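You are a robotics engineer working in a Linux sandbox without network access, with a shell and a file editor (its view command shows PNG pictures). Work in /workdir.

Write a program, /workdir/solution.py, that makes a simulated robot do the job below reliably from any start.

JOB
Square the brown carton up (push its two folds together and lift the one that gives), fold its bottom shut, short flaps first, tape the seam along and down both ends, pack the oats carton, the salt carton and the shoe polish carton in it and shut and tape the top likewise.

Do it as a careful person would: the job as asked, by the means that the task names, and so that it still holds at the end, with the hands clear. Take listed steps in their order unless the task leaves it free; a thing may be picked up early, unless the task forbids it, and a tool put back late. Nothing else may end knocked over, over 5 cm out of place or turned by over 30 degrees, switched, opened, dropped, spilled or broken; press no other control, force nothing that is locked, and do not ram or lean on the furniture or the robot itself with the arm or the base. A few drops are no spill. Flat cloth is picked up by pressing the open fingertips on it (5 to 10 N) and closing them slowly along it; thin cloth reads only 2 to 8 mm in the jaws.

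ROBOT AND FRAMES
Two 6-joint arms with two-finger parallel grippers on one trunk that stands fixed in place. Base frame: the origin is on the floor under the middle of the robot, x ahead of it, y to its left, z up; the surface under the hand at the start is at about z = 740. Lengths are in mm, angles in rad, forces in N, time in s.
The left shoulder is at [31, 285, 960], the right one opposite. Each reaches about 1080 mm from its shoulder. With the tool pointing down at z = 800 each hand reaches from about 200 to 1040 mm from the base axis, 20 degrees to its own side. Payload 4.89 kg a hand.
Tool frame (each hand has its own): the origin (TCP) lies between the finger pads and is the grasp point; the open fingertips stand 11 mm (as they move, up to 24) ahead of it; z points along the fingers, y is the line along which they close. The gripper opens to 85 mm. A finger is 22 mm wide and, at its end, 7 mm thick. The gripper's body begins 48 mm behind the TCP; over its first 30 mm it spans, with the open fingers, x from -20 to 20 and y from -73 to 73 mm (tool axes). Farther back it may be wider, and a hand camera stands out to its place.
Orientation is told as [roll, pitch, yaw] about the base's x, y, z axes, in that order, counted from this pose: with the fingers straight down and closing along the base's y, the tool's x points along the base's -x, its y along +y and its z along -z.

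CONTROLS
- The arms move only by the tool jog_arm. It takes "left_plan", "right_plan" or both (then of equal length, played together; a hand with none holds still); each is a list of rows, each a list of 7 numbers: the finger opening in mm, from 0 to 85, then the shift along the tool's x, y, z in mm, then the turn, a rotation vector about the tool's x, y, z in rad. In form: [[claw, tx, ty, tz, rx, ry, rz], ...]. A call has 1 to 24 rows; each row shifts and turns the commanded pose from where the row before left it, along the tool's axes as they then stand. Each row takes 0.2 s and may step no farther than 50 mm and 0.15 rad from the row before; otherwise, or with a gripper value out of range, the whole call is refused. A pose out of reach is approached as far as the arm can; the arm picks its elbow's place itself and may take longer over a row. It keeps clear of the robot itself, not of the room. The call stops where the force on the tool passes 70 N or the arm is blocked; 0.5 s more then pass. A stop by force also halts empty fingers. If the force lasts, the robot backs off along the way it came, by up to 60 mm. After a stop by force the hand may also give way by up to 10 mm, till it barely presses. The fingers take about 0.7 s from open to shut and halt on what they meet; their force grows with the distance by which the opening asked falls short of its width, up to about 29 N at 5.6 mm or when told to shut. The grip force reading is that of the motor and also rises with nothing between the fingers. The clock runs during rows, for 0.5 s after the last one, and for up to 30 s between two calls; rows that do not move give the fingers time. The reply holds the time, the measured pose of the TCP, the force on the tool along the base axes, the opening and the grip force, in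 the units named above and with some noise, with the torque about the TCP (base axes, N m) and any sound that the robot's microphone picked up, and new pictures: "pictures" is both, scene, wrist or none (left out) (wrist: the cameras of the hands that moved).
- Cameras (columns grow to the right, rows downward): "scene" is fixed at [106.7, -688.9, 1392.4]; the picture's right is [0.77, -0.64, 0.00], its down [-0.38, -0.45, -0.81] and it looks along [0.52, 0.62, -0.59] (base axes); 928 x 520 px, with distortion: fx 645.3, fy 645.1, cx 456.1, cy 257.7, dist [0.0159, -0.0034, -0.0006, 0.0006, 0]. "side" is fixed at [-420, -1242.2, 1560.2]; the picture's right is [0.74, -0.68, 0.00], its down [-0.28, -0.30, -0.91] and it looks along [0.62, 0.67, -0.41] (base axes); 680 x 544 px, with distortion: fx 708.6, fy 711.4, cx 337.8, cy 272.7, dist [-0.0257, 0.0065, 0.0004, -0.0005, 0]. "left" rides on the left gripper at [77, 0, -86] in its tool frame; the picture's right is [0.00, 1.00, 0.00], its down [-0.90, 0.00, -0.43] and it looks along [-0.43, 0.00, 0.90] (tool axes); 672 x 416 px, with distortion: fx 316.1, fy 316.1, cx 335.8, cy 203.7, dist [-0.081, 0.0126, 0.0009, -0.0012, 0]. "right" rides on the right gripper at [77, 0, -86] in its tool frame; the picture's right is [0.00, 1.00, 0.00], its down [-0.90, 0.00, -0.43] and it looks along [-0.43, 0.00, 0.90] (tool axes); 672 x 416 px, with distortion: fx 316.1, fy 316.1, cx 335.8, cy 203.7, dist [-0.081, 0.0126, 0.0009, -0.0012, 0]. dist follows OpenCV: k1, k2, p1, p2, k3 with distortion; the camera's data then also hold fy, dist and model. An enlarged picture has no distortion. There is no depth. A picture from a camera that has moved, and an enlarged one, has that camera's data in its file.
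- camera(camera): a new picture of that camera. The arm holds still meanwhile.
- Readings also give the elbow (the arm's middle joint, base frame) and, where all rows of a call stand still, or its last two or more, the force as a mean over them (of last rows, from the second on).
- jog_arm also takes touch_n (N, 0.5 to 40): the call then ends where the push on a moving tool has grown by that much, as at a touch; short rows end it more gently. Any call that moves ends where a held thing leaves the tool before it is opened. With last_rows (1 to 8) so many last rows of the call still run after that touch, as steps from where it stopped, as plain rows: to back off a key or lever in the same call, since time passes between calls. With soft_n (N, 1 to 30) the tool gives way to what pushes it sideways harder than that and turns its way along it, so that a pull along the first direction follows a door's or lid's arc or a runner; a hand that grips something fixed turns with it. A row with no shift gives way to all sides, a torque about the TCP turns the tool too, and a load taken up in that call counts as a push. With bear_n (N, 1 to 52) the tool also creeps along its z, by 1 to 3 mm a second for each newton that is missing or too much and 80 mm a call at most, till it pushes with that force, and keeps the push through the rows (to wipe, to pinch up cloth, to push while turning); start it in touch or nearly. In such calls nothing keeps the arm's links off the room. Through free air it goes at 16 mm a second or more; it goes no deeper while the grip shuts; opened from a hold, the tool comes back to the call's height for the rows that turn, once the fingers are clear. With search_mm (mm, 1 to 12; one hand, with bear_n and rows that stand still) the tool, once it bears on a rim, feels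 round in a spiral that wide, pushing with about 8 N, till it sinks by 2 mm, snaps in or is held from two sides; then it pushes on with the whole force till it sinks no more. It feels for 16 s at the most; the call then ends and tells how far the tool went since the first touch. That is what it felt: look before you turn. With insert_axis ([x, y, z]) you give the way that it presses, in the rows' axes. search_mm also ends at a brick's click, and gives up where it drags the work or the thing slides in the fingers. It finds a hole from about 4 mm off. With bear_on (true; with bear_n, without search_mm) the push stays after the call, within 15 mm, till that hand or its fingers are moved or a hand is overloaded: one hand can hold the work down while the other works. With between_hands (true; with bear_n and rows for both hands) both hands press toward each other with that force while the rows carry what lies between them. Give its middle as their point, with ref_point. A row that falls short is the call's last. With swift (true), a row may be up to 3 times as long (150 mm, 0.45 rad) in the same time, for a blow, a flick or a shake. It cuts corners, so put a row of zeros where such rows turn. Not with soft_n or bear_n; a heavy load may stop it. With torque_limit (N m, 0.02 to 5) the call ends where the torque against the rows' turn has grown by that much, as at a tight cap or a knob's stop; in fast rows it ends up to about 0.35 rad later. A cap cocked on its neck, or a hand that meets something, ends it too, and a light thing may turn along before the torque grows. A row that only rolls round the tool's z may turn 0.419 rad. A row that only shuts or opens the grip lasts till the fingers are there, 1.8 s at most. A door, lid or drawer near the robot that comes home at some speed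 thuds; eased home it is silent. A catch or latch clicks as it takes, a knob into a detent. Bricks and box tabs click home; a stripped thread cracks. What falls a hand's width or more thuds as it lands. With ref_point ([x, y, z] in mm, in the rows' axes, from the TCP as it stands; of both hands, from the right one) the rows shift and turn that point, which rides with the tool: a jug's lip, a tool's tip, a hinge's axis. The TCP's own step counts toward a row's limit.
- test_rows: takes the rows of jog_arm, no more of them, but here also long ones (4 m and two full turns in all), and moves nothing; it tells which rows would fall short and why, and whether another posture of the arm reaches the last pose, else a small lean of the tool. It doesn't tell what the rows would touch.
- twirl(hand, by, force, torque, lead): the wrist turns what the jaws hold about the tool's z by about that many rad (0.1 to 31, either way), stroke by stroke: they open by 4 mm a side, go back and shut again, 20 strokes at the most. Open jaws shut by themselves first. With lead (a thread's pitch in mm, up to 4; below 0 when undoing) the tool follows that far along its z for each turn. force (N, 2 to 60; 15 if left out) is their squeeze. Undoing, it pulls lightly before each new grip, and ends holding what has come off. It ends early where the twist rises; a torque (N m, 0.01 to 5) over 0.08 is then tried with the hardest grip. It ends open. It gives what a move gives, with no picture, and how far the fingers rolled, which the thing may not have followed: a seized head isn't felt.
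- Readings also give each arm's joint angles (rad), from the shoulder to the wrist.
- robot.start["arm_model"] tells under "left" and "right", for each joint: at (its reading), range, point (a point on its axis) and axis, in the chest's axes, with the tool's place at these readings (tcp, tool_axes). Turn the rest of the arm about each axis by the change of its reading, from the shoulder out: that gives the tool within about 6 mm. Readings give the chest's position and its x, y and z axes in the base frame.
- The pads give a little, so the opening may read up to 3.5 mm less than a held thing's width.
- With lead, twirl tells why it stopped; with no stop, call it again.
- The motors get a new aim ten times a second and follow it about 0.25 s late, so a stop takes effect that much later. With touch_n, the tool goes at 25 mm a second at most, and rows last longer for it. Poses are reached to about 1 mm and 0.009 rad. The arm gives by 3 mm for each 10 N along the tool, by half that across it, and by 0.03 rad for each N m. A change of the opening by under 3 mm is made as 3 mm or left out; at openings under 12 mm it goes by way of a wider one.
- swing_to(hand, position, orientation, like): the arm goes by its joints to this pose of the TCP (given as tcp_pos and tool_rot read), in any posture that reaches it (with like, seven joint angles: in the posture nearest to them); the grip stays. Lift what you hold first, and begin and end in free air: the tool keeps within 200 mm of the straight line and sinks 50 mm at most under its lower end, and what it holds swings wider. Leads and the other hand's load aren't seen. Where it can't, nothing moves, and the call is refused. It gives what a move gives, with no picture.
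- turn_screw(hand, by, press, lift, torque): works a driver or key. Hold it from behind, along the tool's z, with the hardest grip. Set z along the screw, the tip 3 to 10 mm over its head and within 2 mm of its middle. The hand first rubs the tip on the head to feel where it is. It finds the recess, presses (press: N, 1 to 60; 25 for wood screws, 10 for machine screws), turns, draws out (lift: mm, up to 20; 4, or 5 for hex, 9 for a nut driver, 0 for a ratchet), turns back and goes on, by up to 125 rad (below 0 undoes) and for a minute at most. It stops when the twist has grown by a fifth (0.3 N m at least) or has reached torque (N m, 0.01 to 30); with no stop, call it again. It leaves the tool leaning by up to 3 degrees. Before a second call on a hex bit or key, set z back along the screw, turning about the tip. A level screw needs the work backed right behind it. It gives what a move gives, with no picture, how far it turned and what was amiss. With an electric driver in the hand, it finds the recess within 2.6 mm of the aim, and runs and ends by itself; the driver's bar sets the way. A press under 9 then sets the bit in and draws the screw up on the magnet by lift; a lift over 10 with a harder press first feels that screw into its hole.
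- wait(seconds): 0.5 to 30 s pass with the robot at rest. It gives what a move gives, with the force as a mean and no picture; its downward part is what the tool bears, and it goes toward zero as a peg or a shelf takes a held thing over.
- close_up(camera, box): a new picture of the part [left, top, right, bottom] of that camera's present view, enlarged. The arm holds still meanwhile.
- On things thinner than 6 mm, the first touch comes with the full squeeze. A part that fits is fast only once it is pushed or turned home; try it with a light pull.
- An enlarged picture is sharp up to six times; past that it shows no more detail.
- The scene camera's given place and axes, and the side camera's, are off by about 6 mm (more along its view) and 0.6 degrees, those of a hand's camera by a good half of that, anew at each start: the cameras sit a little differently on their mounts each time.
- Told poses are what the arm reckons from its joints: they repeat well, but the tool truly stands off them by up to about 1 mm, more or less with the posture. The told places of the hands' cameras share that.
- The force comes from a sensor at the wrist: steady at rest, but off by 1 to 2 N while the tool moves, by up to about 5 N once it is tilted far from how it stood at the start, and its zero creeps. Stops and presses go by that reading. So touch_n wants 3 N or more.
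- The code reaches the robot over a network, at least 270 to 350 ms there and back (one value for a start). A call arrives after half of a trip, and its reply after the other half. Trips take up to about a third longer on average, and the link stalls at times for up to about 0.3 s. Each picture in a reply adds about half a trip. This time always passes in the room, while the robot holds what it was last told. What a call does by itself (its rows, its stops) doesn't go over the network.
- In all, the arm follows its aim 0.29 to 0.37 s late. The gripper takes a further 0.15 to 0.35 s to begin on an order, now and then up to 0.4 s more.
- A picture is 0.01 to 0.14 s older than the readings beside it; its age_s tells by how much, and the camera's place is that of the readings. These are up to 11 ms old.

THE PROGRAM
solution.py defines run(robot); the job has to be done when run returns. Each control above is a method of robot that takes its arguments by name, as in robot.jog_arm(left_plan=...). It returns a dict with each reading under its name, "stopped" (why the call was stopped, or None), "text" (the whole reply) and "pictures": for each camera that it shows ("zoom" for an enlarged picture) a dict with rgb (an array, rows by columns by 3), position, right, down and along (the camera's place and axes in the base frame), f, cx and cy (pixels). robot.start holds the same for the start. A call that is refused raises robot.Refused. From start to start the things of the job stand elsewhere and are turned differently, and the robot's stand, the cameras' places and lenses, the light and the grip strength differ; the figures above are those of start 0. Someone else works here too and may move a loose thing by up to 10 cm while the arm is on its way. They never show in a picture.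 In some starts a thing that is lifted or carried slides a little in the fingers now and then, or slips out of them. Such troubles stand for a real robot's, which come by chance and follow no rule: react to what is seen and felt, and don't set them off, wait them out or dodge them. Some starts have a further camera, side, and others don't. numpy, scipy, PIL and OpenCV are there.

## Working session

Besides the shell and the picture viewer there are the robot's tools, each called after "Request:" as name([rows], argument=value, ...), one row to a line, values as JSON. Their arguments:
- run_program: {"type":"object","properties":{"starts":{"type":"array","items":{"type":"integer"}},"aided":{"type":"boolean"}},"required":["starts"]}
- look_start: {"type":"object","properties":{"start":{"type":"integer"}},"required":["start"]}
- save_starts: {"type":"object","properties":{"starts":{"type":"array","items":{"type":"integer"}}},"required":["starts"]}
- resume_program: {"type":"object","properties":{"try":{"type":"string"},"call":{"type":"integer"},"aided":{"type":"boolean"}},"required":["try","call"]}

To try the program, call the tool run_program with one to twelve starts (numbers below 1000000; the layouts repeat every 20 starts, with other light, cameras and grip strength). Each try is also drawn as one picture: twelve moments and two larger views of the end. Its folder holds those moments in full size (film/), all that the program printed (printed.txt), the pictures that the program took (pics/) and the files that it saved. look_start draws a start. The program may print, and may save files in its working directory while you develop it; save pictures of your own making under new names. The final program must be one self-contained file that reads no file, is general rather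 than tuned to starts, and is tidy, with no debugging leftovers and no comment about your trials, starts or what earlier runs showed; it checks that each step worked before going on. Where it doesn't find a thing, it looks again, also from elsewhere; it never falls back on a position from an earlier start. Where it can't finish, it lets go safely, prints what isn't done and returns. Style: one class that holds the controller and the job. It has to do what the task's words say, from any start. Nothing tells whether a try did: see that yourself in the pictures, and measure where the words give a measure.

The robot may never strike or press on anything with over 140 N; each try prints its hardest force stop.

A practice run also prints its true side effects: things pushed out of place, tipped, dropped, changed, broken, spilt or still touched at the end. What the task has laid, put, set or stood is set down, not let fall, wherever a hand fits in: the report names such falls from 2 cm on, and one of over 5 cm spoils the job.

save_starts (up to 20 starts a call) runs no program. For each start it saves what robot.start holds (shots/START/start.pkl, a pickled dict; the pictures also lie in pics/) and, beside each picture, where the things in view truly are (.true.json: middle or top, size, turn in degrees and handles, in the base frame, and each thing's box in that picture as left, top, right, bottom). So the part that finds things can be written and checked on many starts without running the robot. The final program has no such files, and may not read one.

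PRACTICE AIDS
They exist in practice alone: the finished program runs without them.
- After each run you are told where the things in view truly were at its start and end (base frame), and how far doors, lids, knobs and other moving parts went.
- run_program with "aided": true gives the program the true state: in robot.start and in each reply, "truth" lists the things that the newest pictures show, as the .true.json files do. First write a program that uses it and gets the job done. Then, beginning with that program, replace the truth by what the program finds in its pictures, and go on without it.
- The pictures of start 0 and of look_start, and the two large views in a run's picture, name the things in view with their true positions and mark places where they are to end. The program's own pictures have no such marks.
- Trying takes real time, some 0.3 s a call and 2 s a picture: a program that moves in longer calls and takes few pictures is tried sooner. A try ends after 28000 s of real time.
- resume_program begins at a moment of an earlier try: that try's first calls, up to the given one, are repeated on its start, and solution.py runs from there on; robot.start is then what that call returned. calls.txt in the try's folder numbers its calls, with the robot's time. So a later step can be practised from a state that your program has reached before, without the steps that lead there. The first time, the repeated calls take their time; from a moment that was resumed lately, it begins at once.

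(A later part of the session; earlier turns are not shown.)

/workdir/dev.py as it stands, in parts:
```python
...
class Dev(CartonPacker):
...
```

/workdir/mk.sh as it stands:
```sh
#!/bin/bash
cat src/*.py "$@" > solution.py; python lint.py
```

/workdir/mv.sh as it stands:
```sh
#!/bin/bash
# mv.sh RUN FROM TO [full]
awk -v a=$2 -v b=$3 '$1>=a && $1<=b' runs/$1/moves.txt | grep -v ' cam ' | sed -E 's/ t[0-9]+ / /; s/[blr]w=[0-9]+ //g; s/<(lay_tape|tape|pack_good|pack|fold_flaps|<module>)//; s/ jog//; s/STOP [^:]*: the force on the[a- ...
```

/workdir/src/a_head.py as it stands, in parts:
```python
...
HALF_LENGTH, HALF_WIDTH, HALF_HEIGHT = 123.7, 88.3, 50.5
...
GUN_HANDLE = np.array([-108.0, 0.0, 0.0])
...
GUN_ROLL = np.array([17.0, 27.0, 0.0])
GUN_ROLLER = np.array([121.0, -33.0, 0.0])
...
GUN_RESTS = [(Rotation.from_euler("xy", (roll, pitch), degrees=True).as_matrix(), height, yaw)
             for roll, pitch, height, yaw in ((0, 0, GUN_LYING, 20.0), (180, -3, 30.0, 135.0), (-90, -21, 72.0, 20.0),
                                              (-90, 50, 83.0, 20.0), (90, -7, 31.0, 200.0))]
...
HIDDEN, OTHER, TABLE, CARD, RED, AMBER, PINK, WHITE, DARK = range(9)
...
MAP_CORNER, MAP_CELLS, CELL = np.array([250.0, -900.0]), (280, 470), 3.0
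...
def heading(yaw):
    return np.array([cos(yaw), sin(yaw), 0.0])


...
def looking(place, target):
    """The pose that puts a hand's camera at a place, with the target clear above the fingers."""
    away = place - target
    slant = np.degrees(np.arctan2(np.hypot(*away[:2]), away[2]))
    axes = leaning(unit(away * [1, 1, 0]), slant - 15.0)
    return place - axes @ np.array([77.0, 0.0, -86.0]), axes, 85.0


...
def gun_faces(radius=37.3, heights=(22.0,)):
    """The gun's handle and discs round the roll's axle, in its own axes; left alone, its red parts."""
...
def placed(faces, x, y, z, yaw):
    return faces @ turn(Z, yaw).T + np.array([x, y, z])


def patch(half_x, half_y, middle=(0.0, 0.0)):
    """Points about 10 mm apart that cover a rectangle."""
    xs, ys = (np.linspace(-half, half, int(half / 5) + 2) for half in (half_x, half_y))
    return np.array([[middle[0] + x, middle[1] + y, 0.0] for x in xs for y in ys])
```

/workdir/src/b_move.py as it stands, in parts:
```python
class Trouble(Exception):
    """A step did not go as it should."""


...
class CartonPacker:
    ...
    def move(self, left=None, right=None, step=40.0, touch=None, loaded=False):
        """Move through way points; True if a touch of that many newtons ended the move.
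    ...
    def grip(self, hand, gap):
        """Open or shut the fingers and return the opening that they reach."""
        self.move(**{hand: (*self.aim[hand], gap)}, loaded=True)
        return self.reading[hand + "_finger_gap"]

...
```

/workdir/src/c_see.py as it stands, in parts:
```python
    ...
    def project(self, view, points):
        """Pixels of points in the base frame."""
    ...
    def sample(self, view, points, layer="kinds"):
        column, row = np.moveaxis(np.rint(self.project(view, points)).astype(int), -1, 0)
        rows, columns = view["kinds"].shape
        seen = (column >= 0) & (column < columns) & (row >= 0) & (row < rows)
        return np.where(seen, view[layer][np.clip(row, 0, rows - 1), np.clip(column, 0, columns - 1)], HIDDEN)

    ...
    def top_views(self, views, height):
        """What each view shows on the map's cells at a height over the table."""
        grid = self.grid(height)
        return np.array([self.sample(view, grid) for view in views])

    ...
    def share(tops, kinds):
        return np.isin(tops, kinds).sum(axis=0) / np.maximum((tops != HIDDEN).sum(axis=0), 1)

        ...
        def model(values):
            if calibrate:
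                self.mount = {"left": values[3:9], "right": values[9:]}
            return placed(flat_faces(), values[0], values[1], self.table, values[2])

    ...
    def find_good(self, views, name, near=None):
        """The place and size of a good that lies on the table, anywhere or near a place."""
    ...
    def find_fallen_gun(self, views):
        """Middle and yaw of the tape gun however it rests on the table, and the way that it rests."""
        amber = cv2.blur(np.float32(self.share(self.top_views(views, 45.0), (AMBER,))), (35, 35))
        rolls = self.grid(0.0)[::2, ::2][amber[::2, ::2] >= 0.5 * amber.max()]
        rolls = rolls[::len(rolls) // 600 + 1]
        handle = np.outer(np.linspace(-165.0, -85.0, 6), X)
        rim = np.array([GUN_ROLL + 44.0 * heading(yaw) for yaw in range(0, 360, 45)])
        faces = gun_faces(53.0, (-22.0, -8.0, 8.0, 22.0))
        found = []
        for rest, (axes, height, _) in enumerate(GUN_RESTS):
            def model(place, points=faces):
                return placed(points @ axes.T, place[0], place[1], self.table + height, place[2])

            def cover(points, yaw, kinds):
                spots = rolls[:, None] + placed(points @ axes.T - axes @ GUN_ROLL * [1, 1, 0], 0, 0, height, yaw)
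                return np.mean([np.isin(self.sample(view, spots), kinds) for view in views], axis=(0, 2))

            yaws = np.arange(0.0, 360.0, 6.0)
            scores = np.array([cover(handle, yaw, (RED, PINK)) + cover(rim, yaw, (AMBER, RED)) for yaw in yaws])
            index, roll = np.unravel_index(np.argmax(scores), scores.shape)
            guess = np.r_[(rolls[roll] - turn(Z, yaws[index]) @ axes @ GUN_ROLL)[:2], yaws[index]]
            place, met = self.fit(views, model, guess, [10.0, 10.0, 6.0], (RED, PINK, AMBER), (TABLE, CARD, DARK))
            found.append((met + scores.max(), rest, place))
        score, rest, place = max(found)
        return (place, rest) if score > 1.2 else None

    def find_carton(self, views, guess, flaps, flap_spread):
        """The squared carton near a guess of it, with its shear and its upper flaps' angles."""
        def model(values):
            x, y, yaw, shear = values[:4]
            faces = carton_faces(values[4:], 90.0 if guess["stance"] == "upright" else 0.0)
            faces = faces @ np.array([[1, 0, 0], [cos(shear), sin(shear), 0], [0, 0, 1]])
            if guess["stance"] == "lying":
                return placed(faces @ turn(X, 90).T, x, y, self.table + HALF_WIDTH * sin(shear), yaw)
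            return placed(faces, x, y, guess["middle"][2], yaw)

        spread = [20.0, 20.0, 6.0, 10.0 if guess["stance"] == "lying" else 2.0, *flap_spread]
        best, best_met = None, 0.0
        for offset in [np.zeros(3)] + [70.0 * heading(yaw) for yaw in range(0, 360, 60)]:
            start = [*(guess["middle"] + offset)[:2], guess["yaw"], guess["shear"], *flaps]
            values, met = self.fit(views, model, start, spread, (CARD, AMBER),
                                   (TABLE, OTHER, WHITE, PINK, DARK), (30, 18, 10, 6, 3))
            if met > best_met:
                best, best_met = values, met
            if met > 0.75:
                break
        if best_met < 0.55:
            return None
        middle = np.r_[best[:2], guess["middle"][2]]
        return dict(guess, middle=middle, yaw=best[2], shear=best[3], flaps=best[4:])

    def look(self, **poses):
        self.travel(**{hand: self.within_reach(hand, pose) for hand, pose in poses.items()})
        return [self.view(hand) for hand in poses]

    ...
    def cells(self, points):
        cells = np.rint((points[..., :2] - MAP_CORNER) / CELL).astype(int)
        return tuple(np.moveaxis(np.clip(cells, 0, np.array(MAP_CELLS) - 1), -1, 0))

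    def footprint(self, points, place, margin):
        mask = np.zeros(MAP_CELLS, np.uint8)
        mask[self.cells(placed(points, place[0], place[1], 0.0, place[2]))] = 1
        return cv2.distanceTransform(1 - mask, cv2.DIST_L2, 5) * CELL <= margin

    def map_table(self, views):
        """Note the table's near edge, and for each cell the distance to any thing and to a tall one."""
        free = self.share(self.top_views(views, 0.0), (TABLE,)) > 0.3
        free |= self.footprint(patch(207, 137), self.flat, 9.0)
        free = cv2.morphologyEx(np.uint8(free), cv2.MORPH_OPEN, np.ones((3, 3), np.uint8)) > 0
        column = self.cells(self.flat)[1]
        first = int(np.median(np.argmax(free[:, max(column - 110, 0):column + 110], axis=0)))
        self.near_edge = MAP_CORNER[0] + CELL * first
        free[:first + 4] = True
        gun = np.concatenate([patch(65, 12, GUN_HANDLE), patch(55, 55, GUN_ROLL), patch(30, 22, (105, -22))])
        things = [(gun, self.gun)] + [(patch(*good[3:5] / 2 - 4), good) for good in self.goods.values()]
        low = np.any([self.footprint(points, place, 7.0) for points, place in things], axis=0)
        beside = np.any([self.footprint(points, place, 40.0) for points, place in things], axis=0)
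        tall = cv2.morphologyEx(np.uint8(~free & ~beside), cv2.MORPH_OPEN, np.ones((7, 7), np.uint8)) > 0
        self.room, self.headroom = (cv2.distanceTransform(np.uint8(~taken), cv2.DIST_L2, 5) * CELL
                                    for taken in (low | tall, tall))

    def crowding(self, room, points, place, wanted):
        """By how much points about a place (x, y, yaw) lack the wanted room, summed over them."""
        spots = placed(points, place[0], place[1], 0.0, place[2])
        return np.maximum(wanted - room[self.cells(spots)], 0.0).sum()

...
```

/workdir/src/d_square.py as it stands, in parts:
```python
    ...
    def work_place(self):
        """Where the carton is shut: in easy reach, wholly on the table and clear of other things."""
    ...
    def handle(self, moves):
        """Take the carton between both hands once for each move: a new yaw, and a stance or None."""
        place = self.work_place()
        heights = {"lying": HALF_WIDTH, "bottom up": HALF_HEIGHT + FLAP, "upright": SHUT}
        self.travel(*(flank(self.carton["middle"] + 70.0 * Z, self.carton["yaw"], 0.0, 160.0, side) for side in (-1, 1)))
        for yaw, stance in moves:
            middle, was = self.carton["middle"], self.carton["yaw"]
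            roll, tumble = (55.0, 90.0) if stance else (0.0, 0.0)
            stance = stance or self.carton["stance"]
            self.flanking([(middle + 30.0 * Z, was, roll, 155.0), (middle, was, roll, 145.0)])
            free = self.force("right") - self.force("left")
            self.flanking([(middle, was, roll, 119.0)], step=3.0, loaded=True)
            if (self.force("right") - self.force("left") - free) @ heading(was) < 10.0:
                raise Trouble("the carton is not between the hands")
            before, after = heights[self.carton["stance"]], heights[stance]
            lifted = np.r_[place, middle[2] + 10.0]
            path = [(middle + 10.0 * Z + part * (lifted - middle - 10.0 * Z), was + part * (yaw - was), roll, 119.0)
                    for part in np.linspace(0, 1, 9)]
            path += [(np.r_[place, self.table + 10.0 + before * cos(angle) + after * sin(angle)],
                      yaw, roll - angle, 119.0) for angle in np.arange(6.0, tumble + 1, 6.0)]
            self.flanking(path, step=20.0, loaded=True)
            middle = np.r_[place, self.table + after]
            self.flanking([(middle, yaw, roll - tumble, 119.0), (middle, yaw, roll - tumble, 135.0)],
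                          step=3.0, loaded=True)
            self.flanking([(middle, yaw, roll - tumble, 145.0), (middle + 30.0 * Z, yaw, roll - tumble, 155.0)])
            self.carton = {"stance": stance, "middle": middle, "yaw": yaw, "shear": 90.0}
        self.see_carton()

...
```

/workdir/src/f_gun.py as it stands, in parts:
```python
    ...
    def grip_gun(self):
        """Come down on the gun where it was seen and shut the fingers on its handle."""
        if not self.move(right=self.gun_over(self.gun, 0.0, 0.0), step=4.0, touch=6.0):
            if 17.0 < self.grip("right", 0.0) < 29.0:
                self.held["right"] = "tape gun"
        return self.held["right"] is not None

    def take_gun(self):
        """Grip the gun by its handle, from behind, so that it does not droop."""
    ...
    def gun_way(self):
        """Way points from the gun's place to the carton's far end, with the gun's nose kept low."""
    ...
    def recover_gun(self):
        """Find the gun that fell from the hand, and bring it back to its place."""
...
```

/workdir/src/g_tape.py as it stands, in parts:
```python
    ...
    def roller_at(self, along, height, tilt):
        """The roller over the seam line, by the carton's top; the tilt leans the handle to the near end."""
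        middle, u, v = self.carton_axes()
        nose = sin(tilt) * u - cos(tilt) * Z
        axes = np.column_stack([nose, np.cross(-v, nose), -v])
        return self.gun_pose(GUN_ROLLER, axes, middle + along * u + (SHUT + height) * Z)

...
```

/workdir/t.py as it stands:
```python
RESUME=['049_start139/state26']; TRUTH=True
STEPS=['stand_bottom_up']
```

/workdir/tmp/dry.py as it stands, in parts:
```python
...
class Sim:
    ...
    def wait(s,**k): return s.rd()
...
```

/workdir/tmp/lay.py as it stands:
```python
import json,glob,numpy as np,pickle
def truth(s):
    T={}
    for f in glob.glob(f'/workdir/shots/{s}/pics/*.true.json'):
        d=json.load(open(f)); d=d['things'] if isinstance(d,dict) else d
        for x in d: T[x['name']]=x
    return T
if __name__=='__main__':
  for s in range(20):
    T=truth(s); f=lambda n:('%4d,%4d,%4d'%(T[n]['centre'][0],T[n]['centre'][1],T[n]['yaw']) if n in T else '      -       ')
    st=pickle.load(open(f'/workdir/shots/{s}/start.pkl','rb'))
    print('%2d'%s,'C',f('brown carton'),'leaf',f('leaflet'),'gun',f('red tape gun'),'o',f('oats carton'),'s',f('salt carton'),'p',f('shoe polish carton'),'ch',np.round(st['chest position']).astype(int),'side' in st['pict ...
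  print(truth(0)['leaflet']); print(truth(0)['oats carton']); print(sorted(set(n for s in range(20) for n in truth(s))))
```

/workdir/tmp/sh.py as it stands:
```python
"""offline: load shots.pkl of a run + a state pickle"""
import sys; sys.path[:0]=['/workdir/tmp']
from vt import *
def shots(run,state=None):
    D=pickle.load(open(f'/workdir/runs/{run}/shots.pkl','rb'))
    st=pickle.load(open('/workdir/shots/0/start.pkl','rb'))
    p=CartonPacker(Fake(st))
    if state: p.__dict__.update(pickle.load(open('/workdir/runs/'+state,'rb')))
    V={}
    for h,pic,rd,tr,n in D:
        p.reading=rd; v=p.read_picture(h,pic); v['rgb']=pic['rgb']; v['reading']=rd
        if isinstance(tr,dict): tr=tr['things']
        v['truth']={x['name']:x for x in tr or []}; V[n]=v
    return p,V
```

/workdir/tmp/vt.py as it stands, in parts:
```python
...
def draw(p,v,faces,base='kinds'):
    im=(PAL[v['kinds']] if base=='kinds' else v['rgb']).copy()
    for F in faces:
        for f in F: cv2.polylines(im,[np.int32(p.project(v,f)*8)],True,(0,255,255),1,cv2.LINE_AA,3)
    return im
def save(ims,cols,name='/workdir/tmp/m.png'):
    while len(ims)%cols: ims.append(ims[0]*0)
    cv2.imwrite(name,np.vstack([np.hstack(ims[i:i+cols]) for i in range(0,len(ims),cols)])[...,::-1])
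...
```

```bash
cd /workdir; python - <<'E'
s=open('src/c_see.py').read()
old=s[s.index("    def map_table(self"):s.index("    def crowding(self")]
new='''    def low_things(self, margin):
        """The cells that lie within a margin of the gun or of a good."""
        gun = np.concatenate([patch(65, 12, GUN_HANDLE), patch(55, 55, GUN_ROLL), patch(30, 22, (105, -22))])
        things = [(gun, self.gun)] + [(patch(*good[3:5] / 2 - 4), good) for good in self.goods.values()]
        return np.any([self.footprint(points, place, margin) for points, place in things], axis=0)

    def map_table(self, views):
        """Note the table's near edge, and for each cell the distance to a tall thing and to any thing."""
        free = self.share(self.top_views(views, 0.0), (TABLE,)) > 0.3
        free |= self.footprint(patch(207, 137), self.flat, 9.0)
        free = cv2.morphologyEx(np.uint8(free), cv2.MORPH_OPEN, np.ones((3, 3), np.uint8)) > 0
        column = self.cells(self.flat)[1]
        first = int(np.median(np.argmax(free[:, max(column - 110, 0):column + 110], axis=0)))
        self.near_edge = MAP_CORNER[0] + CELL * first
        free[:first + 4] = True
        tall = cv2.morphologyEx(np.uint8(~free & ~self.low_things(40.0)), cv2.MORPH_OPEN, np.ones((7, 7), np.uint8))
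        self.headroom = distance_to(tall > 0)
        self.room = np.minimum(self.headroom, distance_to(self.low_things(7.0)))

    def watch_goods(self):
        """Look again at the goods, which may have been moved."""
        middle = np.r_[np.mean([good[:2] for good in self.goods.values()], axis=0), self.table]
        views = self.look(left=looking(middle + 110.0 * heading(135.0) + 430.0 * Z, middle))
        for name, near in self.goods.items():
            found = self.find_good(views, name, near)
            self.goods[name] = near if found is None else found
        self.room = np.minimum(self.headroom, distance_to(self.low_things(7.0)))

'''
s=s.replace(old,new).replace("return cv2.distanceTransform(1 - mask, cv2.DIST_L2, 5) * CELL <= margin","return distance_to(mask > 0) <= margin")
open('src/c_see.py','w').write(s)
s=open('src/a_head.py').read()
s=s.replace('''class Trouble(''','''def distance_to(taken):
    """For each cell of a top view, how far it is to the nearest taken one."""
    return cv2.distanceTransform(np.uint8(~taken), cv2.DIST_L2, 5) * CELL


class Trouble(''')
open('src/a_head.py','w').write(s)
s=open('src/d_square.py').read()
s=s.replace('''        place = self.work_place()
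        heights''','''        self.watch_goods()
        place = self.work_place()
        heights''')
open('src/d_square.py','w').write(s)
E
cat > tmp/t_drops.py <<'E'
TRUTH=True
def tg(p):
    t=p.robot.truth['red tape gun']; return '%s y%d t%d'%(np.int32(t['centre']),t['yaw'],t['tilt'])
def drops(p):
    for k in KS:
        p.take_gun()
        w=p.gun_way()+[p.roller_at(HALF_LENGTH+45,-52,-35)]
        try: p.move(right=w[:len(w)-k],step=30.)
        except Slipped: print('real slip')
        p.held['right']=None; p.grip('right',85); p.robot.wait(seconds=1); print('\n',p.robot.n,'drop',k,end=' ')
        p.recover_gun(); print(p.robot.n,tg(p),end=' ')
_sg=Dev.see_gun
def see_gun(s):
    r=_sg(s); print('(%d see %d %s | %s)'%(s.robot.n,r,np.int32(s.gun),tg(s)),end=' '); return r
Dev.see_gun=see_gun
STEPS=[drops]
E
(cat tmp/t_drops.py; echo "RESUME=['049_start134/state63']; KS=(3,1,2,4,0)") > t.py; ./mk.sh dev.py t.py
```

```text
undefined distance_to in footprint
undefined distance_to in map_table
undefined distance_to in watch_goods
```

Request:
resume_program(try="049_start134", call=63, aided=true)

```text
start 134: the program ran to its end; ended at 497 s after 88 calls; force stops 0; side effects: order gun is still touched; picture: runs/051_start134/film.png
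truly, at the start (base frame, mm): brown carton middle [695.0, -230.0, 742.0], turned -90.0 degrees; oats carton middle [876.0, 49.0, 760.0], turned 110.0 degrees; brown carton inside top [650.0, -230.0, 828.0], turned -90.0 degrees; salt carton middle [696.0, -22.0, 758.0], turned -160.0 degrees; shoe polish carton middle [571.0, 102.0, 755.0], turned 140.0 degrees; brown carton front bottom flap middle [601.0, -230.0, 742.0], turned to 0.0 degrees (shut 90.0, open 0.0); brown carton back bottom flap middle [601.0, -400.0, 752.0], turned to 0.0 degrees (shut 90.0, open 0.0); brown carton left bottom flap middle [605.0, -195.0, 749.0], turned to 0.0 degrees (shut 90.0, open 0.0); eight tile middle [690.0, 310.0, 777.0], turned -90.0 degrees; brown carton right bottom flap middle [605.0, -435.0, 745.0], turned to -0.0 degrees (shut 90.0, open 0.0); three tile middle [690.0, 360.0, 777.0], turned -90.0 degrees; brown carton back wall middle [695.0, -400.0, 752.0], turned to 178.0 degrees (shut 90.0, open 0.0); brown carton left wall middle [695.0, -195.0, 749.0], turned to 2.0 degrees (shut 90.0, open 0.0); seven tile middle [760.0, 310.0, 777.0], turned -90.0 degrees; brown carton right wall middle [695.0, -435.0, 745.0], turned to 2.0 degrees (shut 90.0, open 0.0); zero tile middle [690.0, 410.0, 777.0], turned -90.0 degrees
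truly, at the end (base frame, mm): brown carton middle [556.0, -313.0, 876.0], turned -46.0 degrees; oats carton middle [876.0, 49.0, 760.0], turned 110.0 degrees; brown carton inside top [618.0, -252.0, 921.0], turned -46.0 degrees; salt carton middle [642.0, -36.0, 758.0], turned -160.0 degrees; shoe polish carton middle [571.0, 102.0, 755.0], turned 140.0 degrees; red tape gun middle [779.0, -464.0, 789.0], turned -141.0 degrees; brown carton right top flap middle [703.0, -339.0, 787.0], turned to -0.0 degrees (shut 90.0, open 0.0); brown carton right wall middle [703.0, -339.0, 876.0], turned to 89.7 degrees (shut 90.0, open 0.0); brown carton right bottom flap middle [673.0, -308.0, 926.0], turned to 86.9 degrees (shut 90.0, open 0.0); leaflet middle [1069.0, -315.0, 873.0], turned -90.0 degrees; brown carton back top flap middle [680.0, -192.0, 783.0], turned to 0.0 degrees (shut 90.0, open 0.0); brown carton back wall middle [680.0, -192.0, 876.0], turned to 90.3 degrees (shut 90.0, open 0.0); brown carton front top flap middle [556.0, -312.0, 783.0], turned to 1.2 degrees (shut 90.0, open 0.0); brown carton back bottom flap middle [659.0, -212.0, 959.0], turned to 42.4 degrees (shut 90.0, open 0.0); brown carton front bottom flap middle [577.0, -292.0, 959.0], turned to 42.7 degrees (shut 90.0, open 0.0); brown carton left bottom flap middle [563.0, -196.0, 926.0], turned to 86.9 degrees (shut 90.0, open 0.0)
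truly, parts that move: brown carton front bottom flap turns from 90 (shut) to 0 (open) degrees: 0 at the start, -0.7 to 87.8 on the way, 42.7 at the end; brown carton back bottom flap turns from 90 (shut) to 0 (open) degrees: 0 at the start, 0 to 87.7 on the way, 42.4 at the end; brown carton left bottom flap turns from 90 (shut) to 0 (open) degrees: 0 at the start, 0 to 95.7 on the way, 86.9 at the end; brown carton right bottom flap turns from 90 (shut) to 0 (open) degrees: -0 at the start, -0 to 97 on the way, 86.9 at the end; brown carton back wall turns from 90 (shut) to 0 (open) degrees: 178 at the start, 50.5 to 178 on the way, 90.3 at the end; brown carton left wall turns from 90 (shut) to 0 (open) degrees: 2 at the start, 2 to 129.5 on the way, 89.7 at the end; brown carton right wall turns from 90 (shut) to 0 (open) degrees: 2 at the start, 2 to 129.5 on the way, 89.7 at the end; brown carton left top flap turns from 90 (shut) to 0 (open) degrees: 0 at the start, 0 to 0 on the way, -0 at the end
(65 see 0 [ 743 -684   10] | [ 719 -671  769] y10 t0) 
 74 drop 3 (80 see 2 [ 777 -466  223] | [ 783 -454  789] y-140 t90) [80 draw_gun 2] (89 see 2 [ 772 -457  216] | [ 784 -455  789] y-140 t90) [89 draw_gun 2] (98 see 2 [ 770 -455  216] | [ 784 -455  789] y-140 t90) [98 draw_gun 2] (107 see 4 [ 752 -456  213] | [ 783 -454  789] y-139 t90) [107 draw_gun 4] (117 see 2 [ 774 -461  222] | [ 781 -453  789] y-138 t90) [117 draw_gun 2] (126 see 4 [ 766 -474  221] | [ 782 -454  789] y-139 t90) [126 draw_gun 4] (137 see 4 [ 765 -478  220] | [ 781 -458  789] y-140 t90) [137 draw_gun 4] (148 see 2 [ 772 -472  219] | [ 779 -463  789] y-141 t90) [148 draw_gun 2] [151 recover_gun<drops: the tape gun fell and could not be laid back] FAILED ['drops', 'recover_gun']
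```

```bash
cd /workdir; cat >> src/a_head.py <<'E'
def distance_to(taken):
    """For each cell of a top view, how far it is to the nearest taken one."""
    return cv2.distanceTransform(np.uint8(~taken), cv2.DIST_L2, 5) * CELL


E
tail -12 src/a_head.py; ./mk.sh dev.py t.py; ./mv.sh 051_start134 70 110 | sed -E 's/c\[[^]]*\] y-[0-9.]+//' | cut -c1-150; cd tmp; cat > x.py <<'E'
from sh import *
p,V=shots('051_start134','049_start134/state63.pkl')
print(list(V)); ims=[]
t=V[80]['truth']['red tape gun']; print(t)
for n in (78,80):
    v=V[n]; ims+=[v['rgb']]
for rest in (2,4):
  pass
place,rest=p.find_fallen_gun([V[78],V[80]]); axes,h,_=GUN_RESTS[rest]
F=[placed(gun_faces(53.,(-22,22))@axes.T,place[0],place[1],740+h,place[2])]
ims+=[draw(p,V[n],F) for n in (78,80)]
save(ims,2)
E
python x.py
```

```text
def patch(half_x, half_y, middle=(0.0, 0.0)):
    """Points about 10 mm apart that cover a rectangle."""
    xs, ys = (np.linspace(-half, half, int(half / 5) + 2) for half in (half_x, half_y))
    return np.array([[middle[0] + x, middle[1] + y, 0.0] for x in xs for y in ys])


def distance_to(taken):
    """For each cell of a top view, how far it is to the nearest taken one."""
    return cv2.distanceTransform(np.uint8(~taken), cv2.DIST_L2, 5) * CELL


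71 drops | r[707 -630 857] F[-0.7 -0.2 -5. ] g22/22  @red [666 -601 836 125 22]
72 drops | r[702 -545 936] F[-0.3 -0.4 -4.1] g22/22  @red [692 -578 894 -136 52]
73 grip<drops | r[701 -544 935] F[-0.1 0.3 0.1] g85/0  @red [783 -454 789 -140 90]
74 wai drops mean l[1.2 0.6 0.4] r[-0.3 0.2 0. ] 
75 grip<let_go | r[701 -544 935] F[0. 0.5 0. ] g60/0  
76 let_go<recover_gun | r[700 -544 1025] F[0.2 0.2 -1.1] g60/0  
77 travel<look | r[598 -648 1049] F[0.7 0.5 0. ] g85/0  
79 travel<look | r[669 -678 1047] F[0. 0.3 -0.8] g85/0  
81 travel<draw_gun | r[836 -412 843] F[-0.1 -0.7 -1.1] g55/0  
82 grip_gun<draw_gun | r[836 -412 782] F[-0.1 -0.2 -0.8] g55/0  
83 grip<grip_gun | r[836 -412 782] F[-0.2 0.7 -0.4] g35/22  
84 grip<let_go | r[836 -412 782] F[0.2 0.1 -0.5] g60/0  
85 let_go<recover_gun | r[836 -412 872] F[-0.4 0.2 -0.5] g60/0  
86 travel<look | r[706 -540 1047] F[-0.4 0.5 -0.2] g85/0  
88 travel<look | r[778 -569 1047] F[-0.1 -0.2 -0.2] g85/0  
90 travel<draw_gun | r[836 -409 843] F[0.2 0. -0.4] g55/0  
91 grip_gun<draw_gun | r[837 -411 782] F[-0.5 -0.2 -0.9] g55/0  
92 grip<grip_gun | r[837 -411 782] F[0.2 -1.1 -0.7] g35/23  
93 grip<let_go | r[837 -411 782] F[-0.3 -0.5 -0.6] g60/0  
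94 let_go<recover_gun | r[837 -411 871] F[0.5 0.1 -0.5] g60/0  
95 travel<look | r[701 -531 1048] F[-0.4 0.2 -0.6] g85/0  
97 travel<look | r[774 -562 1048] F[-0.7 -0.3 -0.2] g85/0  
99 travel<draw_gun | r[835 -409 841] F[-0.2 0. -0.1] g55/0  
100 grip_gun<draw_gun | r[835 -409 783] F[0.3 -0.4 -0.3] g55/0  
101 grip<grip_gun | r[836 -409 783] F[-0.1 -0.6 0.2] g36/23  
102 grip<let_go | r[836 -409 783] F[-0.2 -0.1 0. ] g61/0  
103 let_go<recover_gun | r[835 -409 872] F[-0.3 -0.5 -0.8] g61/0  
104 travel<look | r[698 -529 1047] F[-0.1 0.3 -0.4] g85/0  
106 travel<look | r[772 -559 1048] F[-0.9 0. 0. ] g85/0  
108 travel<draw_gun | r[809 -451 1071] F[-0.6 -0.5 -0.6] g55/0  
109 travel<draw_gun | r[822 -409 830] F[-0.7 -0.2 -0.2] g55/0  
110 grip_gun<draw_gun | r[822 -410 770] F[-0.4 0. -0.8] g55/0 TOUCH [618. -252.5 876. ] y-46.0 
[65, 70, 78, 80, 87, 89, 96, 98, 105, 107, 115, 117, 124, 126, 135, 137, 146, 148]
{'name': 'red tape gun', 'centre': [783.0, -454.0, 789.0], 'size': [307.0, 125.0, 58.0], 'yaw': -140.0, 'tilt': 90, 'foot_top_z': [676.0, 903.0], 'handles': [[855.0, -394.0, 772.0]]}
```

View /workdir/tmp/m.png

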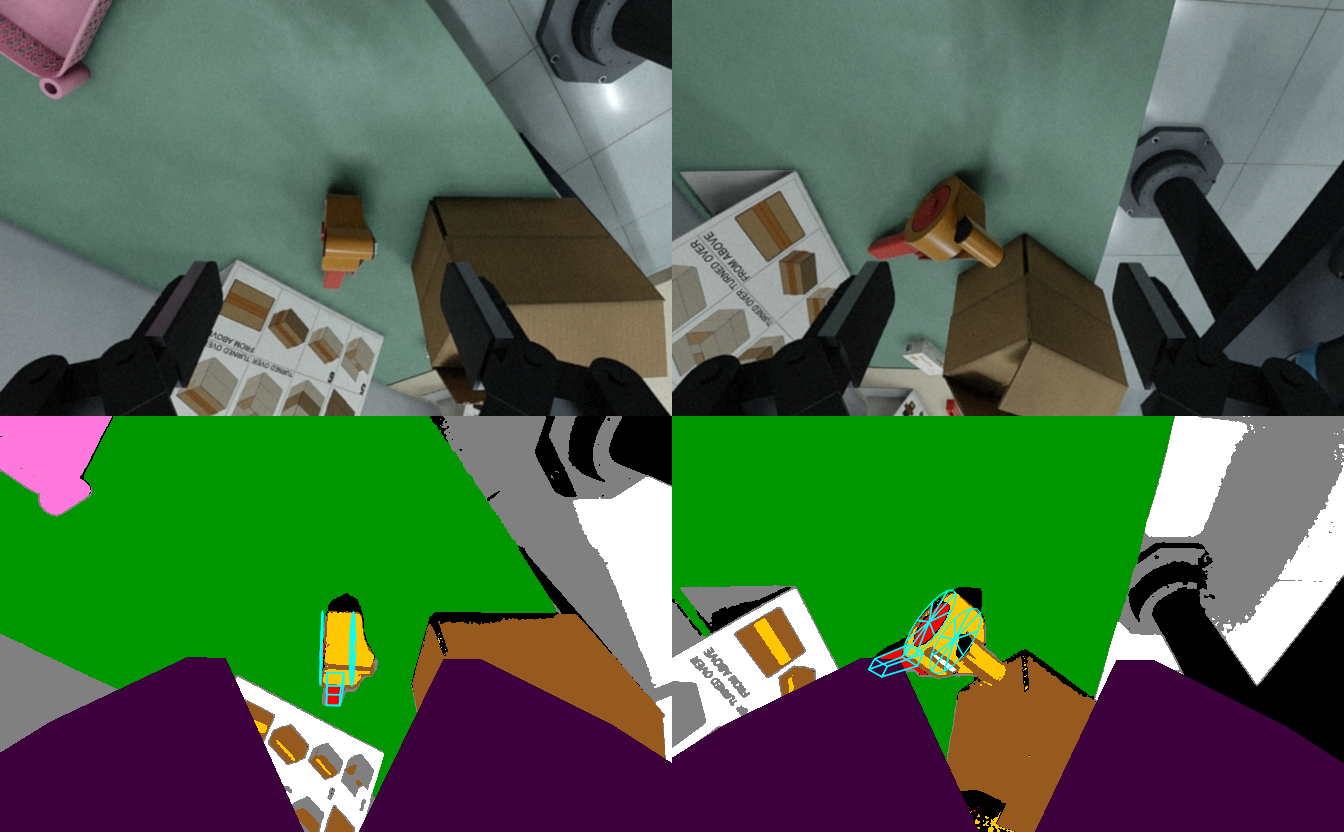

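```bash
cd /workdir; python - <<'E'
s=open('src/c_see.py').read()
old=s[s.index("            found.append((met + scores.max(), rest, place))"):s.index("    def find_carton(self")]
new='''            nose = np.mean([self.sample(view, model(place, roller)) == AMBER for view in views])
            found.append((met + scores.max() + 0.6 * nose, rest, place))
        score, rest, place = max(found)
        return (place, rest) if score > 1.4 else None

'''
s=s.replace(old,new).replace('''        faces = gun_faces(53.0, (-22.0, -8.0, 8.0, 22.0))
''','''        roller = GUN_ROLLER + np.outer(np.linspace(-15.0, 15.0, 5), Z)
        faces = gun_faces(53.0, (-22.0, -8.0, 8.0, 22.0))
''')
open('src/c_see.py','w').write(s)
s=open('src/f_gun.py').read()
open('src/f_gun.py','w').write(s.replace('17.0 < self.grip("right", 0.0) < 29.0','17.0 < self.grip("right", 0.0) < 42.0'))
E
cd tmp; cat > x.py <<'E'
from sh import *
import builtins
def mx(f,**k):
    if isinstance(f,list) and len(f)==5: print(' '.join('%.2f'%x[0] for x in f),end='  ')
    return builtins.max(f,**k)
import vt; vt.max=lambda *a,**k: mx(*a,**k) if len(a)==1 else builtins.max(*a,**k)
p,V=shots('051_start134','049_start134/state63.pkl')
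for a,b in ((78,80),(87,89),(96,98),(105,107),(115,117),(124,126),(135,137),(146,148)):
    print(p.find_fallen_gun([V[a],V[b]]))
p,V=shots('045_start108','042_start108/state63.pkl')
for a,b in ((81,84),(116,119),(151,154),(165,168)):
    if a in V and b in V: t=V[b]['truth'].get('red tape gun'); print(p.find_fallen_gun([V[a],V[b]]),t and (t['centre'],t['yaw'],t['tilt']))
print(list(V))
E
python x.py
```

```text
1.44 1.55 2.34 2.01 1.76  (array([ 777.5, -466.7,  223.1]), 2)
1.82 1.90 2.73 1.46 2.17  (array([ 772.8, -457.6,  216.9]), 2)
2.10 1.90 2.57 1.41 2.04  (array([ 770.9, -455.8,  216.3]), 2)
2.04 1.86 2.48 1.39 2.08  (array([ 766.5, -452.8,  215.3]), 2)
1.64 1.68 2.48 1.49 2.12  (array([ 774.5, -461.8,  222.5]), 2)
2.06 1.93 2.57 1.41 2.12  (array([ 768.4, -454.6,  217.4]), 2)
2.10 1.85 2.53 1.47 2.15  (array([ 766.1, -459.2,  215.8]), 2)
1.83 1.83 2.83 1.51 2.18  (array([ 772.2, -472.4,  219.4]), 2)
2.60 2.19 2.11 1.70 2.12  (array([ 606.8, -555.7,  130.4]), 0) ([606.0, -581.0, 769.0], 131.0, 0)
1.34 1.81 1.42 1.22 1.61  (array([ 701.7, -547. ,  218.8]), 1) ([708.0, -518.0, 767.0], -142.0, 176)
1.53 1.56 1.65 2.88 1.56  (array([ 556.6, -448.7,  152.9]), 3) ([579.0, -459.0, 827.0], 156.0, 90)
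[65, 68, 74, 80, 81, 83, 84, 86, 96, 99, 102, 109, 115, 116, 118, 119, 121, 131, 134, 137, 144, 150, 151, 153, 154, 156, 162, 164, 166, 168]
```

```bash
cd /workdir; ./mk.sh dev.py t.py
```

```text
(no output)
```

Request:
resume_program(try="049_start134", call=63, aided=true)

```text
start 134: the program ran to its end; ended at 1057 s after 250 calls; force stops 0; side effects: order gun is still touched; picture: runs/052_start134/film.png
truly, at the start (base frame, mm): brown carton middle [695.0, -230.0, 742.0], turned -90.0 degrees; oats carton middle [876.0, 49.0, 760.0], turned 110.0 degrees; brown carton inside top [650.0, -230.0, 828.0], turned -90.0 degrees; salt carton middle [696.0, -22.0, 758.0], turned -160.0 degrees; shoe polish carton middle [571.0, 102.0, 755.0], turned 140.0 degrees; brown carton front bottom flap middle [601.0, -230.0, 742.0], turned to 0.0 degrees (shut 90.0, open 0.0); brown carton back bottom flap middle [601.0, -400.0, 752.0], turned to 0.0 degrees (shut 90.0, open 0.0); brown carton left bottom flap middle [605.0, -195.0, 749.0], turned to 0.0 degrees (shut 90.0, open 0.0); eight tile middle [690.0, 310.0, 777.0], turned -90.0 degrees; brown carton right bottom flap middle [605.0, -435.0, 745.0], turned to -0.0 degrees (shut 90.0, open 0.0); three tile middle [690.0, 360.0, 777.0], turned -90.0 degrees; brown carton back wall middle [695.0, -400.0, 752.0], turned to 178.0 degrees (shut 90.0, open 0.0); brown carton left wall middle [695.0, -195.0, 749.0], turned to 2.0 degrees (shut 90.0, open 0.0); seven tile middle [760.0, 310.0, 777.0], turned -90.0 degrees; brown carton right wall middle [695.0, -435.0, 745.0], turned to 2.0 degrees (shut 90.0, open 0.0); zero tile middle [690.0, 410.0, 777.0], turned -90.0 degrees
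truly, at the end (base frame, mm): brown carton middle [550.0, -305.0, 876.0], turned -46.0 degrees; oats carton middle [876.0, 49.0, 760.0], turned 110.0 degrees; brown carton inside top [613.0, -245.0, 921.0], turned -46.0 degrees; salt carton middle [642.0, -36.0, 758.0], turned -160.0 degrees; shoe polish carton middle [571.0, 102.0, 755.0], turned 140.0 degrees; red tape gun middle [676.0, -628.0, 792.0], turned 5.0 degrees; top basket middle [716.0, -927.0, 767.0], turned -1.0 degrees; brown carton right top flap middle [696.0, -332.0, 787.0], turned to 1.5 degrees (shut 90.0, open 0.0); brown carton right wall middle [697.0, -332.0, 876.0], turned to 89.9 degrees (shut 90.0, open 0.0); brown carton left bottom flap middle [558.0, -188.0, 926.0], turned to 86.6 degrees (shut 90.0, open 0.0); brown carton front top flap middle [551.0, -305.0, 783.0], turned to 1.1 degrees (shut 90.0, open 0.0); brown carton front bottom flap middle [571.0, -285.0, 959.0], turned to 42.1 degrees (shut 90.0, open 0.0); brown carton back bottom flap middle [654.0, -205.0, 959.0], turned to 42.3 degrees (shut 90.0, open 0.0); brown carton right bottom flap middle [667.0, -302.0, 926.0], turned to 86.6 degrees (shut 90.0, open 0.0); brown carton left wall middle [528.0, -157.0, 876.0], turned to 89.9 degrees (shut 90.0, open 0.0); brown carton back wall middle [675.0, -185.0, 876.0], turned to 90.1 degrees (shut 90.0, open 0.0)
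truly, parts that move: brown carton front bottom flap turns from 90 (shut) to 0 (open) degrees: 0 at the start, 0 to 42.7 on the way, 42.1 at the end; brown carton back bottom flap turns from 90 (shut) to 0 (open) degrees: 0 at the start, 0 to 42.4 on the way, 42.3 at the end; brown carton left bottom flap turns from 90 (shut) to 0 (open) degrees: 0 at the start, 0 to 86.9 on the way, 86.6 at the end; brown carton right bottom flap turns from 90 (shut) to 0 (open) degrees: -0 at the start, -0 to 86.9 on the way, 86.6 at the end; brown carton back wall turns from 90 (shut) to 0 (open) degrees: 178 at the start, 90.1 to 178 on the way, 90.1 at the end; brown carton left wall turns from 90 (shut) to 0 (open) degrees: 2 at the start, 2 to 89.9 on the way, 89.9 at the end; brown carton right wall turns from 90 (shut) to 0 (open) degrees: 2 at the start, 2 to 89.9 on the way, 89.9 at the end; brown carton right top flap turns from 90 (shut) to 0 (open) degrees: -0 at the start, -0 to 1.5 on the way, 1.5 at the end
(65 see 0 [ 743 -684   10] | [ 719 -671  769] y10 t0) 
 74 drop 3 (78 see 0 [ 675 -430 -132] | [ 700 -429  769] y-133 t0) [78 draw_gun 0] [78 aside] (86 see 0 [ 710 -492 -131] | [ 735 -491  769] y-132 t0) [86 draw_gun 0] (96 see 0 [ 744 -684   10] | [ 720 -671  769] y10 t0) 96 [ 720 -671  769] y10 t0 (98 see 0 [ 744 -684   10] | [ 720 -671  769] y10 t0) 
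 107 drop 1 (113 see 2 [ 669 -470  247] | [ 648 -510  827] y135 t90) [113 draw_gun 2] [113 aside] (123 see 2 [ 721 -590  141] | [ 731 -597  789] y141 t90) [123 draw_gun 2] (135 see 0 [ 699 -654  -13] | [ 683 -633  769] y-14 t0) [135 draw_gun 0] (146 see 0 [ 744 -685   10] | [ 720 -672  769] y10 t0) 146 [ 720 -672  769] y10 t0 (148 see 0 [ 744 -685   10] | [ 720 -672  769] y10 t0) 
 157 drop 2 (161 see 0 [ 665 -405 -135] | [ 689 -406  769] y-137 t0) [161 draw_gun 0] [161 aside] (169 see 0 [ 685 -447 -134] | [ 710 -446  769] y-135 t0) [169 draw_gun 0] [169 aside] (177 see 0 [ 724 -515 -134] | [ 750 -515  769] y-135 t0) [177 draw_gun 0] (187 see 0 [ 748 -684   11] | [ 724 -672  769] y11 t0) 187 [ 724 -672  769] y11 t0 (189 see 0 [ 748 -684   11] | [ 724 -672  769] y11 t0) 
 198 drop 4 (202 see 0 [ 640 -528 -109] | [ 662 -515  769] y-109 t0) [202 draw_gun 0] [202 aside] (210 see 0 [ 674 -545 -101] | [ 694 -530  769] y-102 t0) [210 draw_gun 0] (221 see 0 [ 752 -684   11] | [ 728 -671  769] y11 t0) 221 [ 728 -671  769] y11 t0 (223 see 0 [ 752 -684   11] | [ 728 -671  769] y11 t0) 
 233 drop 0 (239 see 0 [ 880 -507  102] | [ 854 -552  789] y123 t90) [239 draw_gun 0] (248 see 4 [ 842 -529  124] | [ 854 -552  789] y123 t90) [248 draw_gun 4] (257 see 2 [ 848 -538  122] | [ 853 -551  789] y124 t90) [257 draw_gun 2] (271 see 3 [ 627 -546   81] | [ 630 -571  827] y60 t90) [271 draw_gun 3] (281 see 0 [ 673 -856 -180] | [ 581 -678  789] y81 t90) [281 draw_gun 0] (290 see 2 [ 570 -612   90] | [ 581 -678  789] y81 t90) [290 draw_gun 2] (299 see 4 [ 596 -631   86] | [ 586 -673  789] y87 t90) [299 draw_gun 4] (307 see 2 [ 586 -660   85] | [ 586 -673  789] y87 t90) [307 draw_gun 2] [313 recover_gun<drops: the tape gun fell and could not be laid back] FAILED ['drops', 'recover_gun']
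```

```bash
cd /workdir; ./mv.sh 052_start134 240 313 | sed -E 's/c\[[^]]*\] y-[0-9.]+//; s/ F\[[^]]*\]//' | grep -vE "travel<look|let_go<rec" | cut -c1-150; cd tmp; cat > x.py <<'E'
from sh import *
p,V=shots('052_start134','049_start134/state63.pkl')
print([n for n in V if n>230]); ims=[]
for n in (237,239,246,248,269,271,279,281,297,299,111,113):
    if n in V: ims+=[cv2.resize(V[n]['rgb'],None,fx=.66,fy=.66,interpolation=cv2.INTER_AREA)]
save(ims,4)
E
python x.py
```

```text
240 travel<draw_gun | r[872 -580 1071] g55/0  
241 travel<draw_gun | r[899 -589 830] g55/0  
242 grip_gun<draw_gun | r[899 -589 827] g55/0 TOUCH [612.5 -244.5 876. ] y-46.0 
243 grip<let_go | r[899 -589 827] g60/0  
249 travel<draw_gun | r[890 -599 829] g55/0  
250 grip_gun<draw_gun | r[890 -599 770] g55/0  
251 grip<grip_gun | r[890 -599 770] g52/12  
252 grip<let_go | r[890 -599 769] g60/0  
258 travel<draw_gun | r[882 -603 934] g55/0  
259 travel<draw_gun | r[891 -605 842] g55/0  
260 grip_gun<draw_gun | r[891 -605 781] g55/0  
261 grip<grip_gun | r[891 -606 781] g34/23  
262 draw_gun<draw_gun | r[600 -603 828] g34/23  @red [661 -580 805 21 90]
263 draw_gun<draw_gun | r[596 -605 785] g34/23  @red [658 -581 791 21 90]
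264 tip_gun<draw_gun | r[611 -649 790] g34/23  @red [675 -629 792 5 35]
265 grip<let_go | r[611 -648 790] g60/0  @red [684 -645 781 0 12]
272 travel<draw_gun | r[622 -605 1071] g55/0  
273 travel<draw_gun | r[620 -600 949] g55/0  
274 grip_gun<draw_gun | r[620 -600 888] g55/0  @red [574 -666 789 61 90]
275 grip<grip_gun | r[620 -600 889] g4/20  @red [581 -678 789 81 90]
276 grip<let_go | r[620 -601 889] g60/0  
282 travel<draw_gun | r[759 -857 828] g55/0  
283 grip_gun<draw_gun | r[759 -857 770] g55/0  
284 grip<grip_gun | r[759 -858 772] g5/20  
285 grip<let_go | r[760 -858 770] g60/0  
291 travel<draw_gun | r[574 -702 1071] g55/0  
292 travel<draw_gun | r[574 -693 846] g57/3  
293 grip_gun<draw_gun | r[572 -692 843] g56/0 TOUCH [612.5 -244.5 876. ] y-46.0 @red [580 -673 789 82 90]
294 grip<let_go | r[571 -692 843] g61/1  @red [586 -674 789 87 90]
300 travel<draw_gun | r[591 -716 830] g55/0  
301 grip_gun<draw_gun | r[591 -716 773] g56/2 TOUCH [612.5 -244.5 876. ] y-46.0 
302 grip<let_go | r[591 -716 773] g60/0  
308 travel<draw_gun | r[581 -740 1070] g55/0  
309 travel<draw_gun | r[582 -739 842] g55/0  
310 grip_gun<draw_gun | r[581 -740 781] g55/0  
311 grip<grip_gun | r[581 -740 781] g34/23  
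312 draw_gun<draw_gun | r[595 -604 787] g34/22  @red [659 -581 792 20 90]
313 tip_gun<draw_gun | r[611 -647 792] g34/23  @red [676 -628 793 5 35]
[237, 239, 246, 248, 255, 257, 269, 271, 279, 281, 288, 290, 297, 299, 305, 307]
```

View /workdir/tmp/m.png

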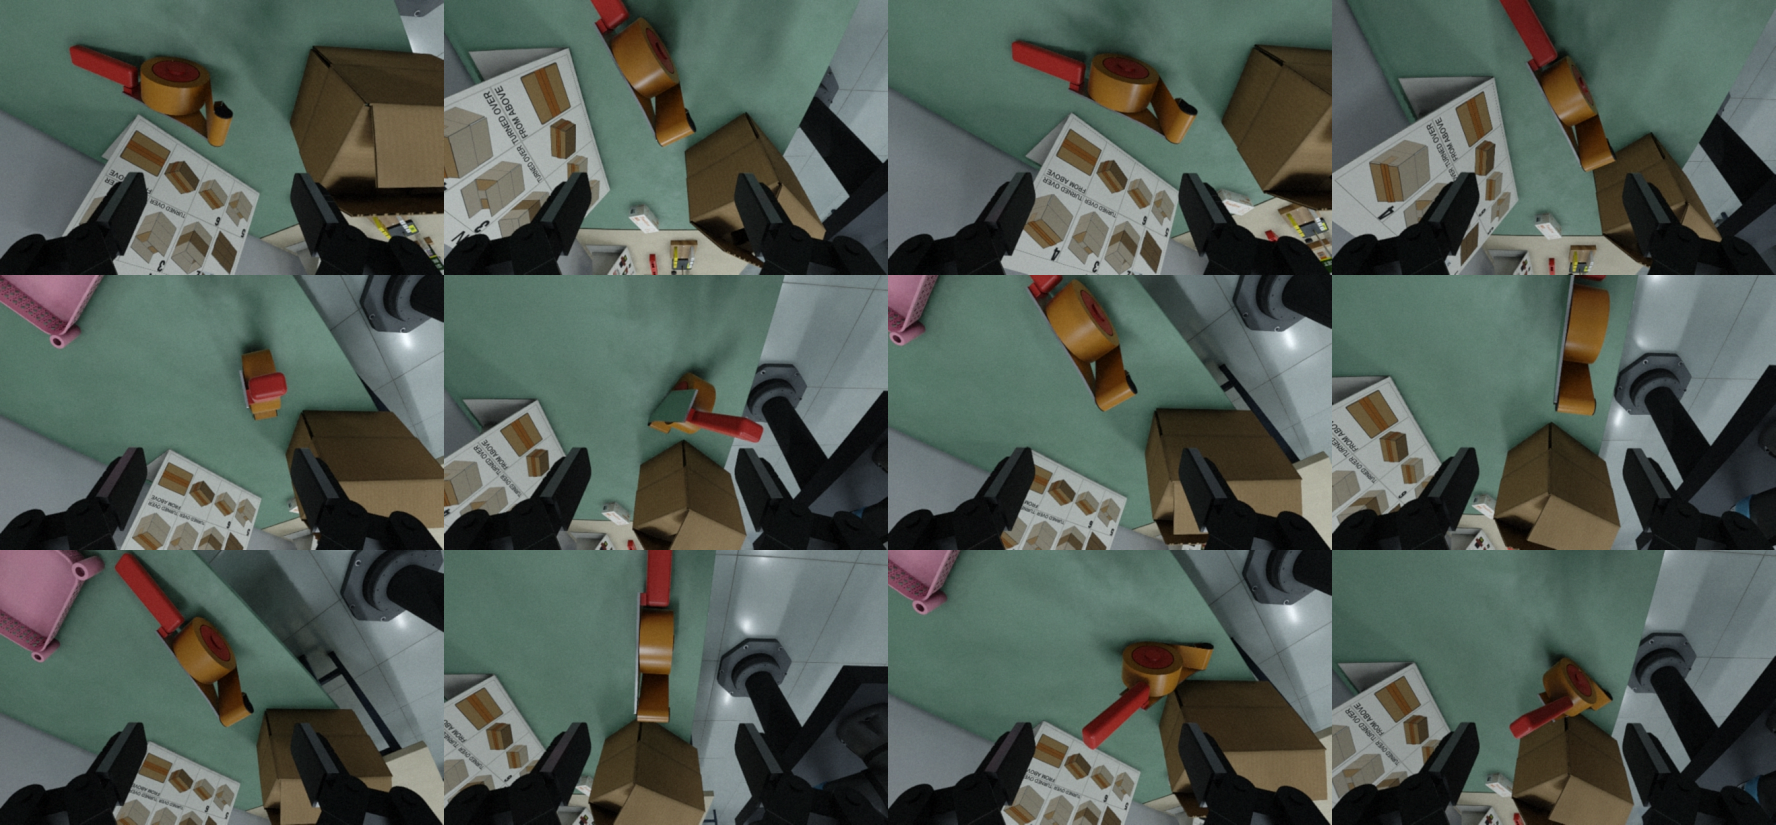

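```bash
cd /workdir/tmp; cat > gv.py <<'E'
from sh import *
def true_rest(t):
    h=np.array(t['handles'][0]); c=np.array(t['centre'])
    k=0 if t['tilt']<35 else 1 if t['tilt']>145 else 3 if c[2]>815 else 2 if h[2]>766 and c[2]>780 else 4
    d=c-h; yaw=np.degrees(np.arctan2(d[1],d[0]))+(-10.3,10.3,0,0,0)[k]
    return k,np.r_[h[:2]+114*GUN_RESTS[k][0][0,0]*heading(yaw)[:2],yaw]
def sets():
    for run,st,pairs in (('051_start134','049_start134/state63.pkl',((78,80),(87,89),(105,107),(135,137))),
      ('052_start134','049_start134/state63.pkl',((111,113),(121,123),(237,239),(246,248),(255,257),(269,271),(279,281),(288,290),(297,299),(305,307),(78,),(86,),(135,),(161,),(169,),(202,),(65,))),
      ('045_start108','042_start108/state63.pkl',((81,84),(116,119),(151,154),(164,168)))):
        p,V=shots(run,st)
        for pr in pairs:
            t=[V[n]['truth'].get('red tape gun') for n in pr]; t=[x for x in t if x]
            yield p,run[:3],pr,[V[n] for n in pr],true_rest(t[0])
E
cat > x.py <<'E'
from gv import *
ims=[]
for p,run,pr,vs,(k,pl) in sets():
    if pr in((111,113),(246,248),(116,119),(297,299),(269,271),(279,281)):
        axes,h,_=GUN_RESTS[k]; F=[placed(gun_faces(53.,(-22,22))@axes.T,pl[0],pl[1],740+h,pl[2])]
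        for v in vs:
            c=np.int32(p.project(v,np.r_[pl[:2],790])); im=cv2.copyMakeBorder(draw(p,v,F),200,200,200,200,cv2.BORDER_CONSTANT)
            ims.append(im[c[1]+70:c[1]+330,c[0]+50:c[0]+350])
save(ims,4)
E
python x.py
```

```text
(no output)
```

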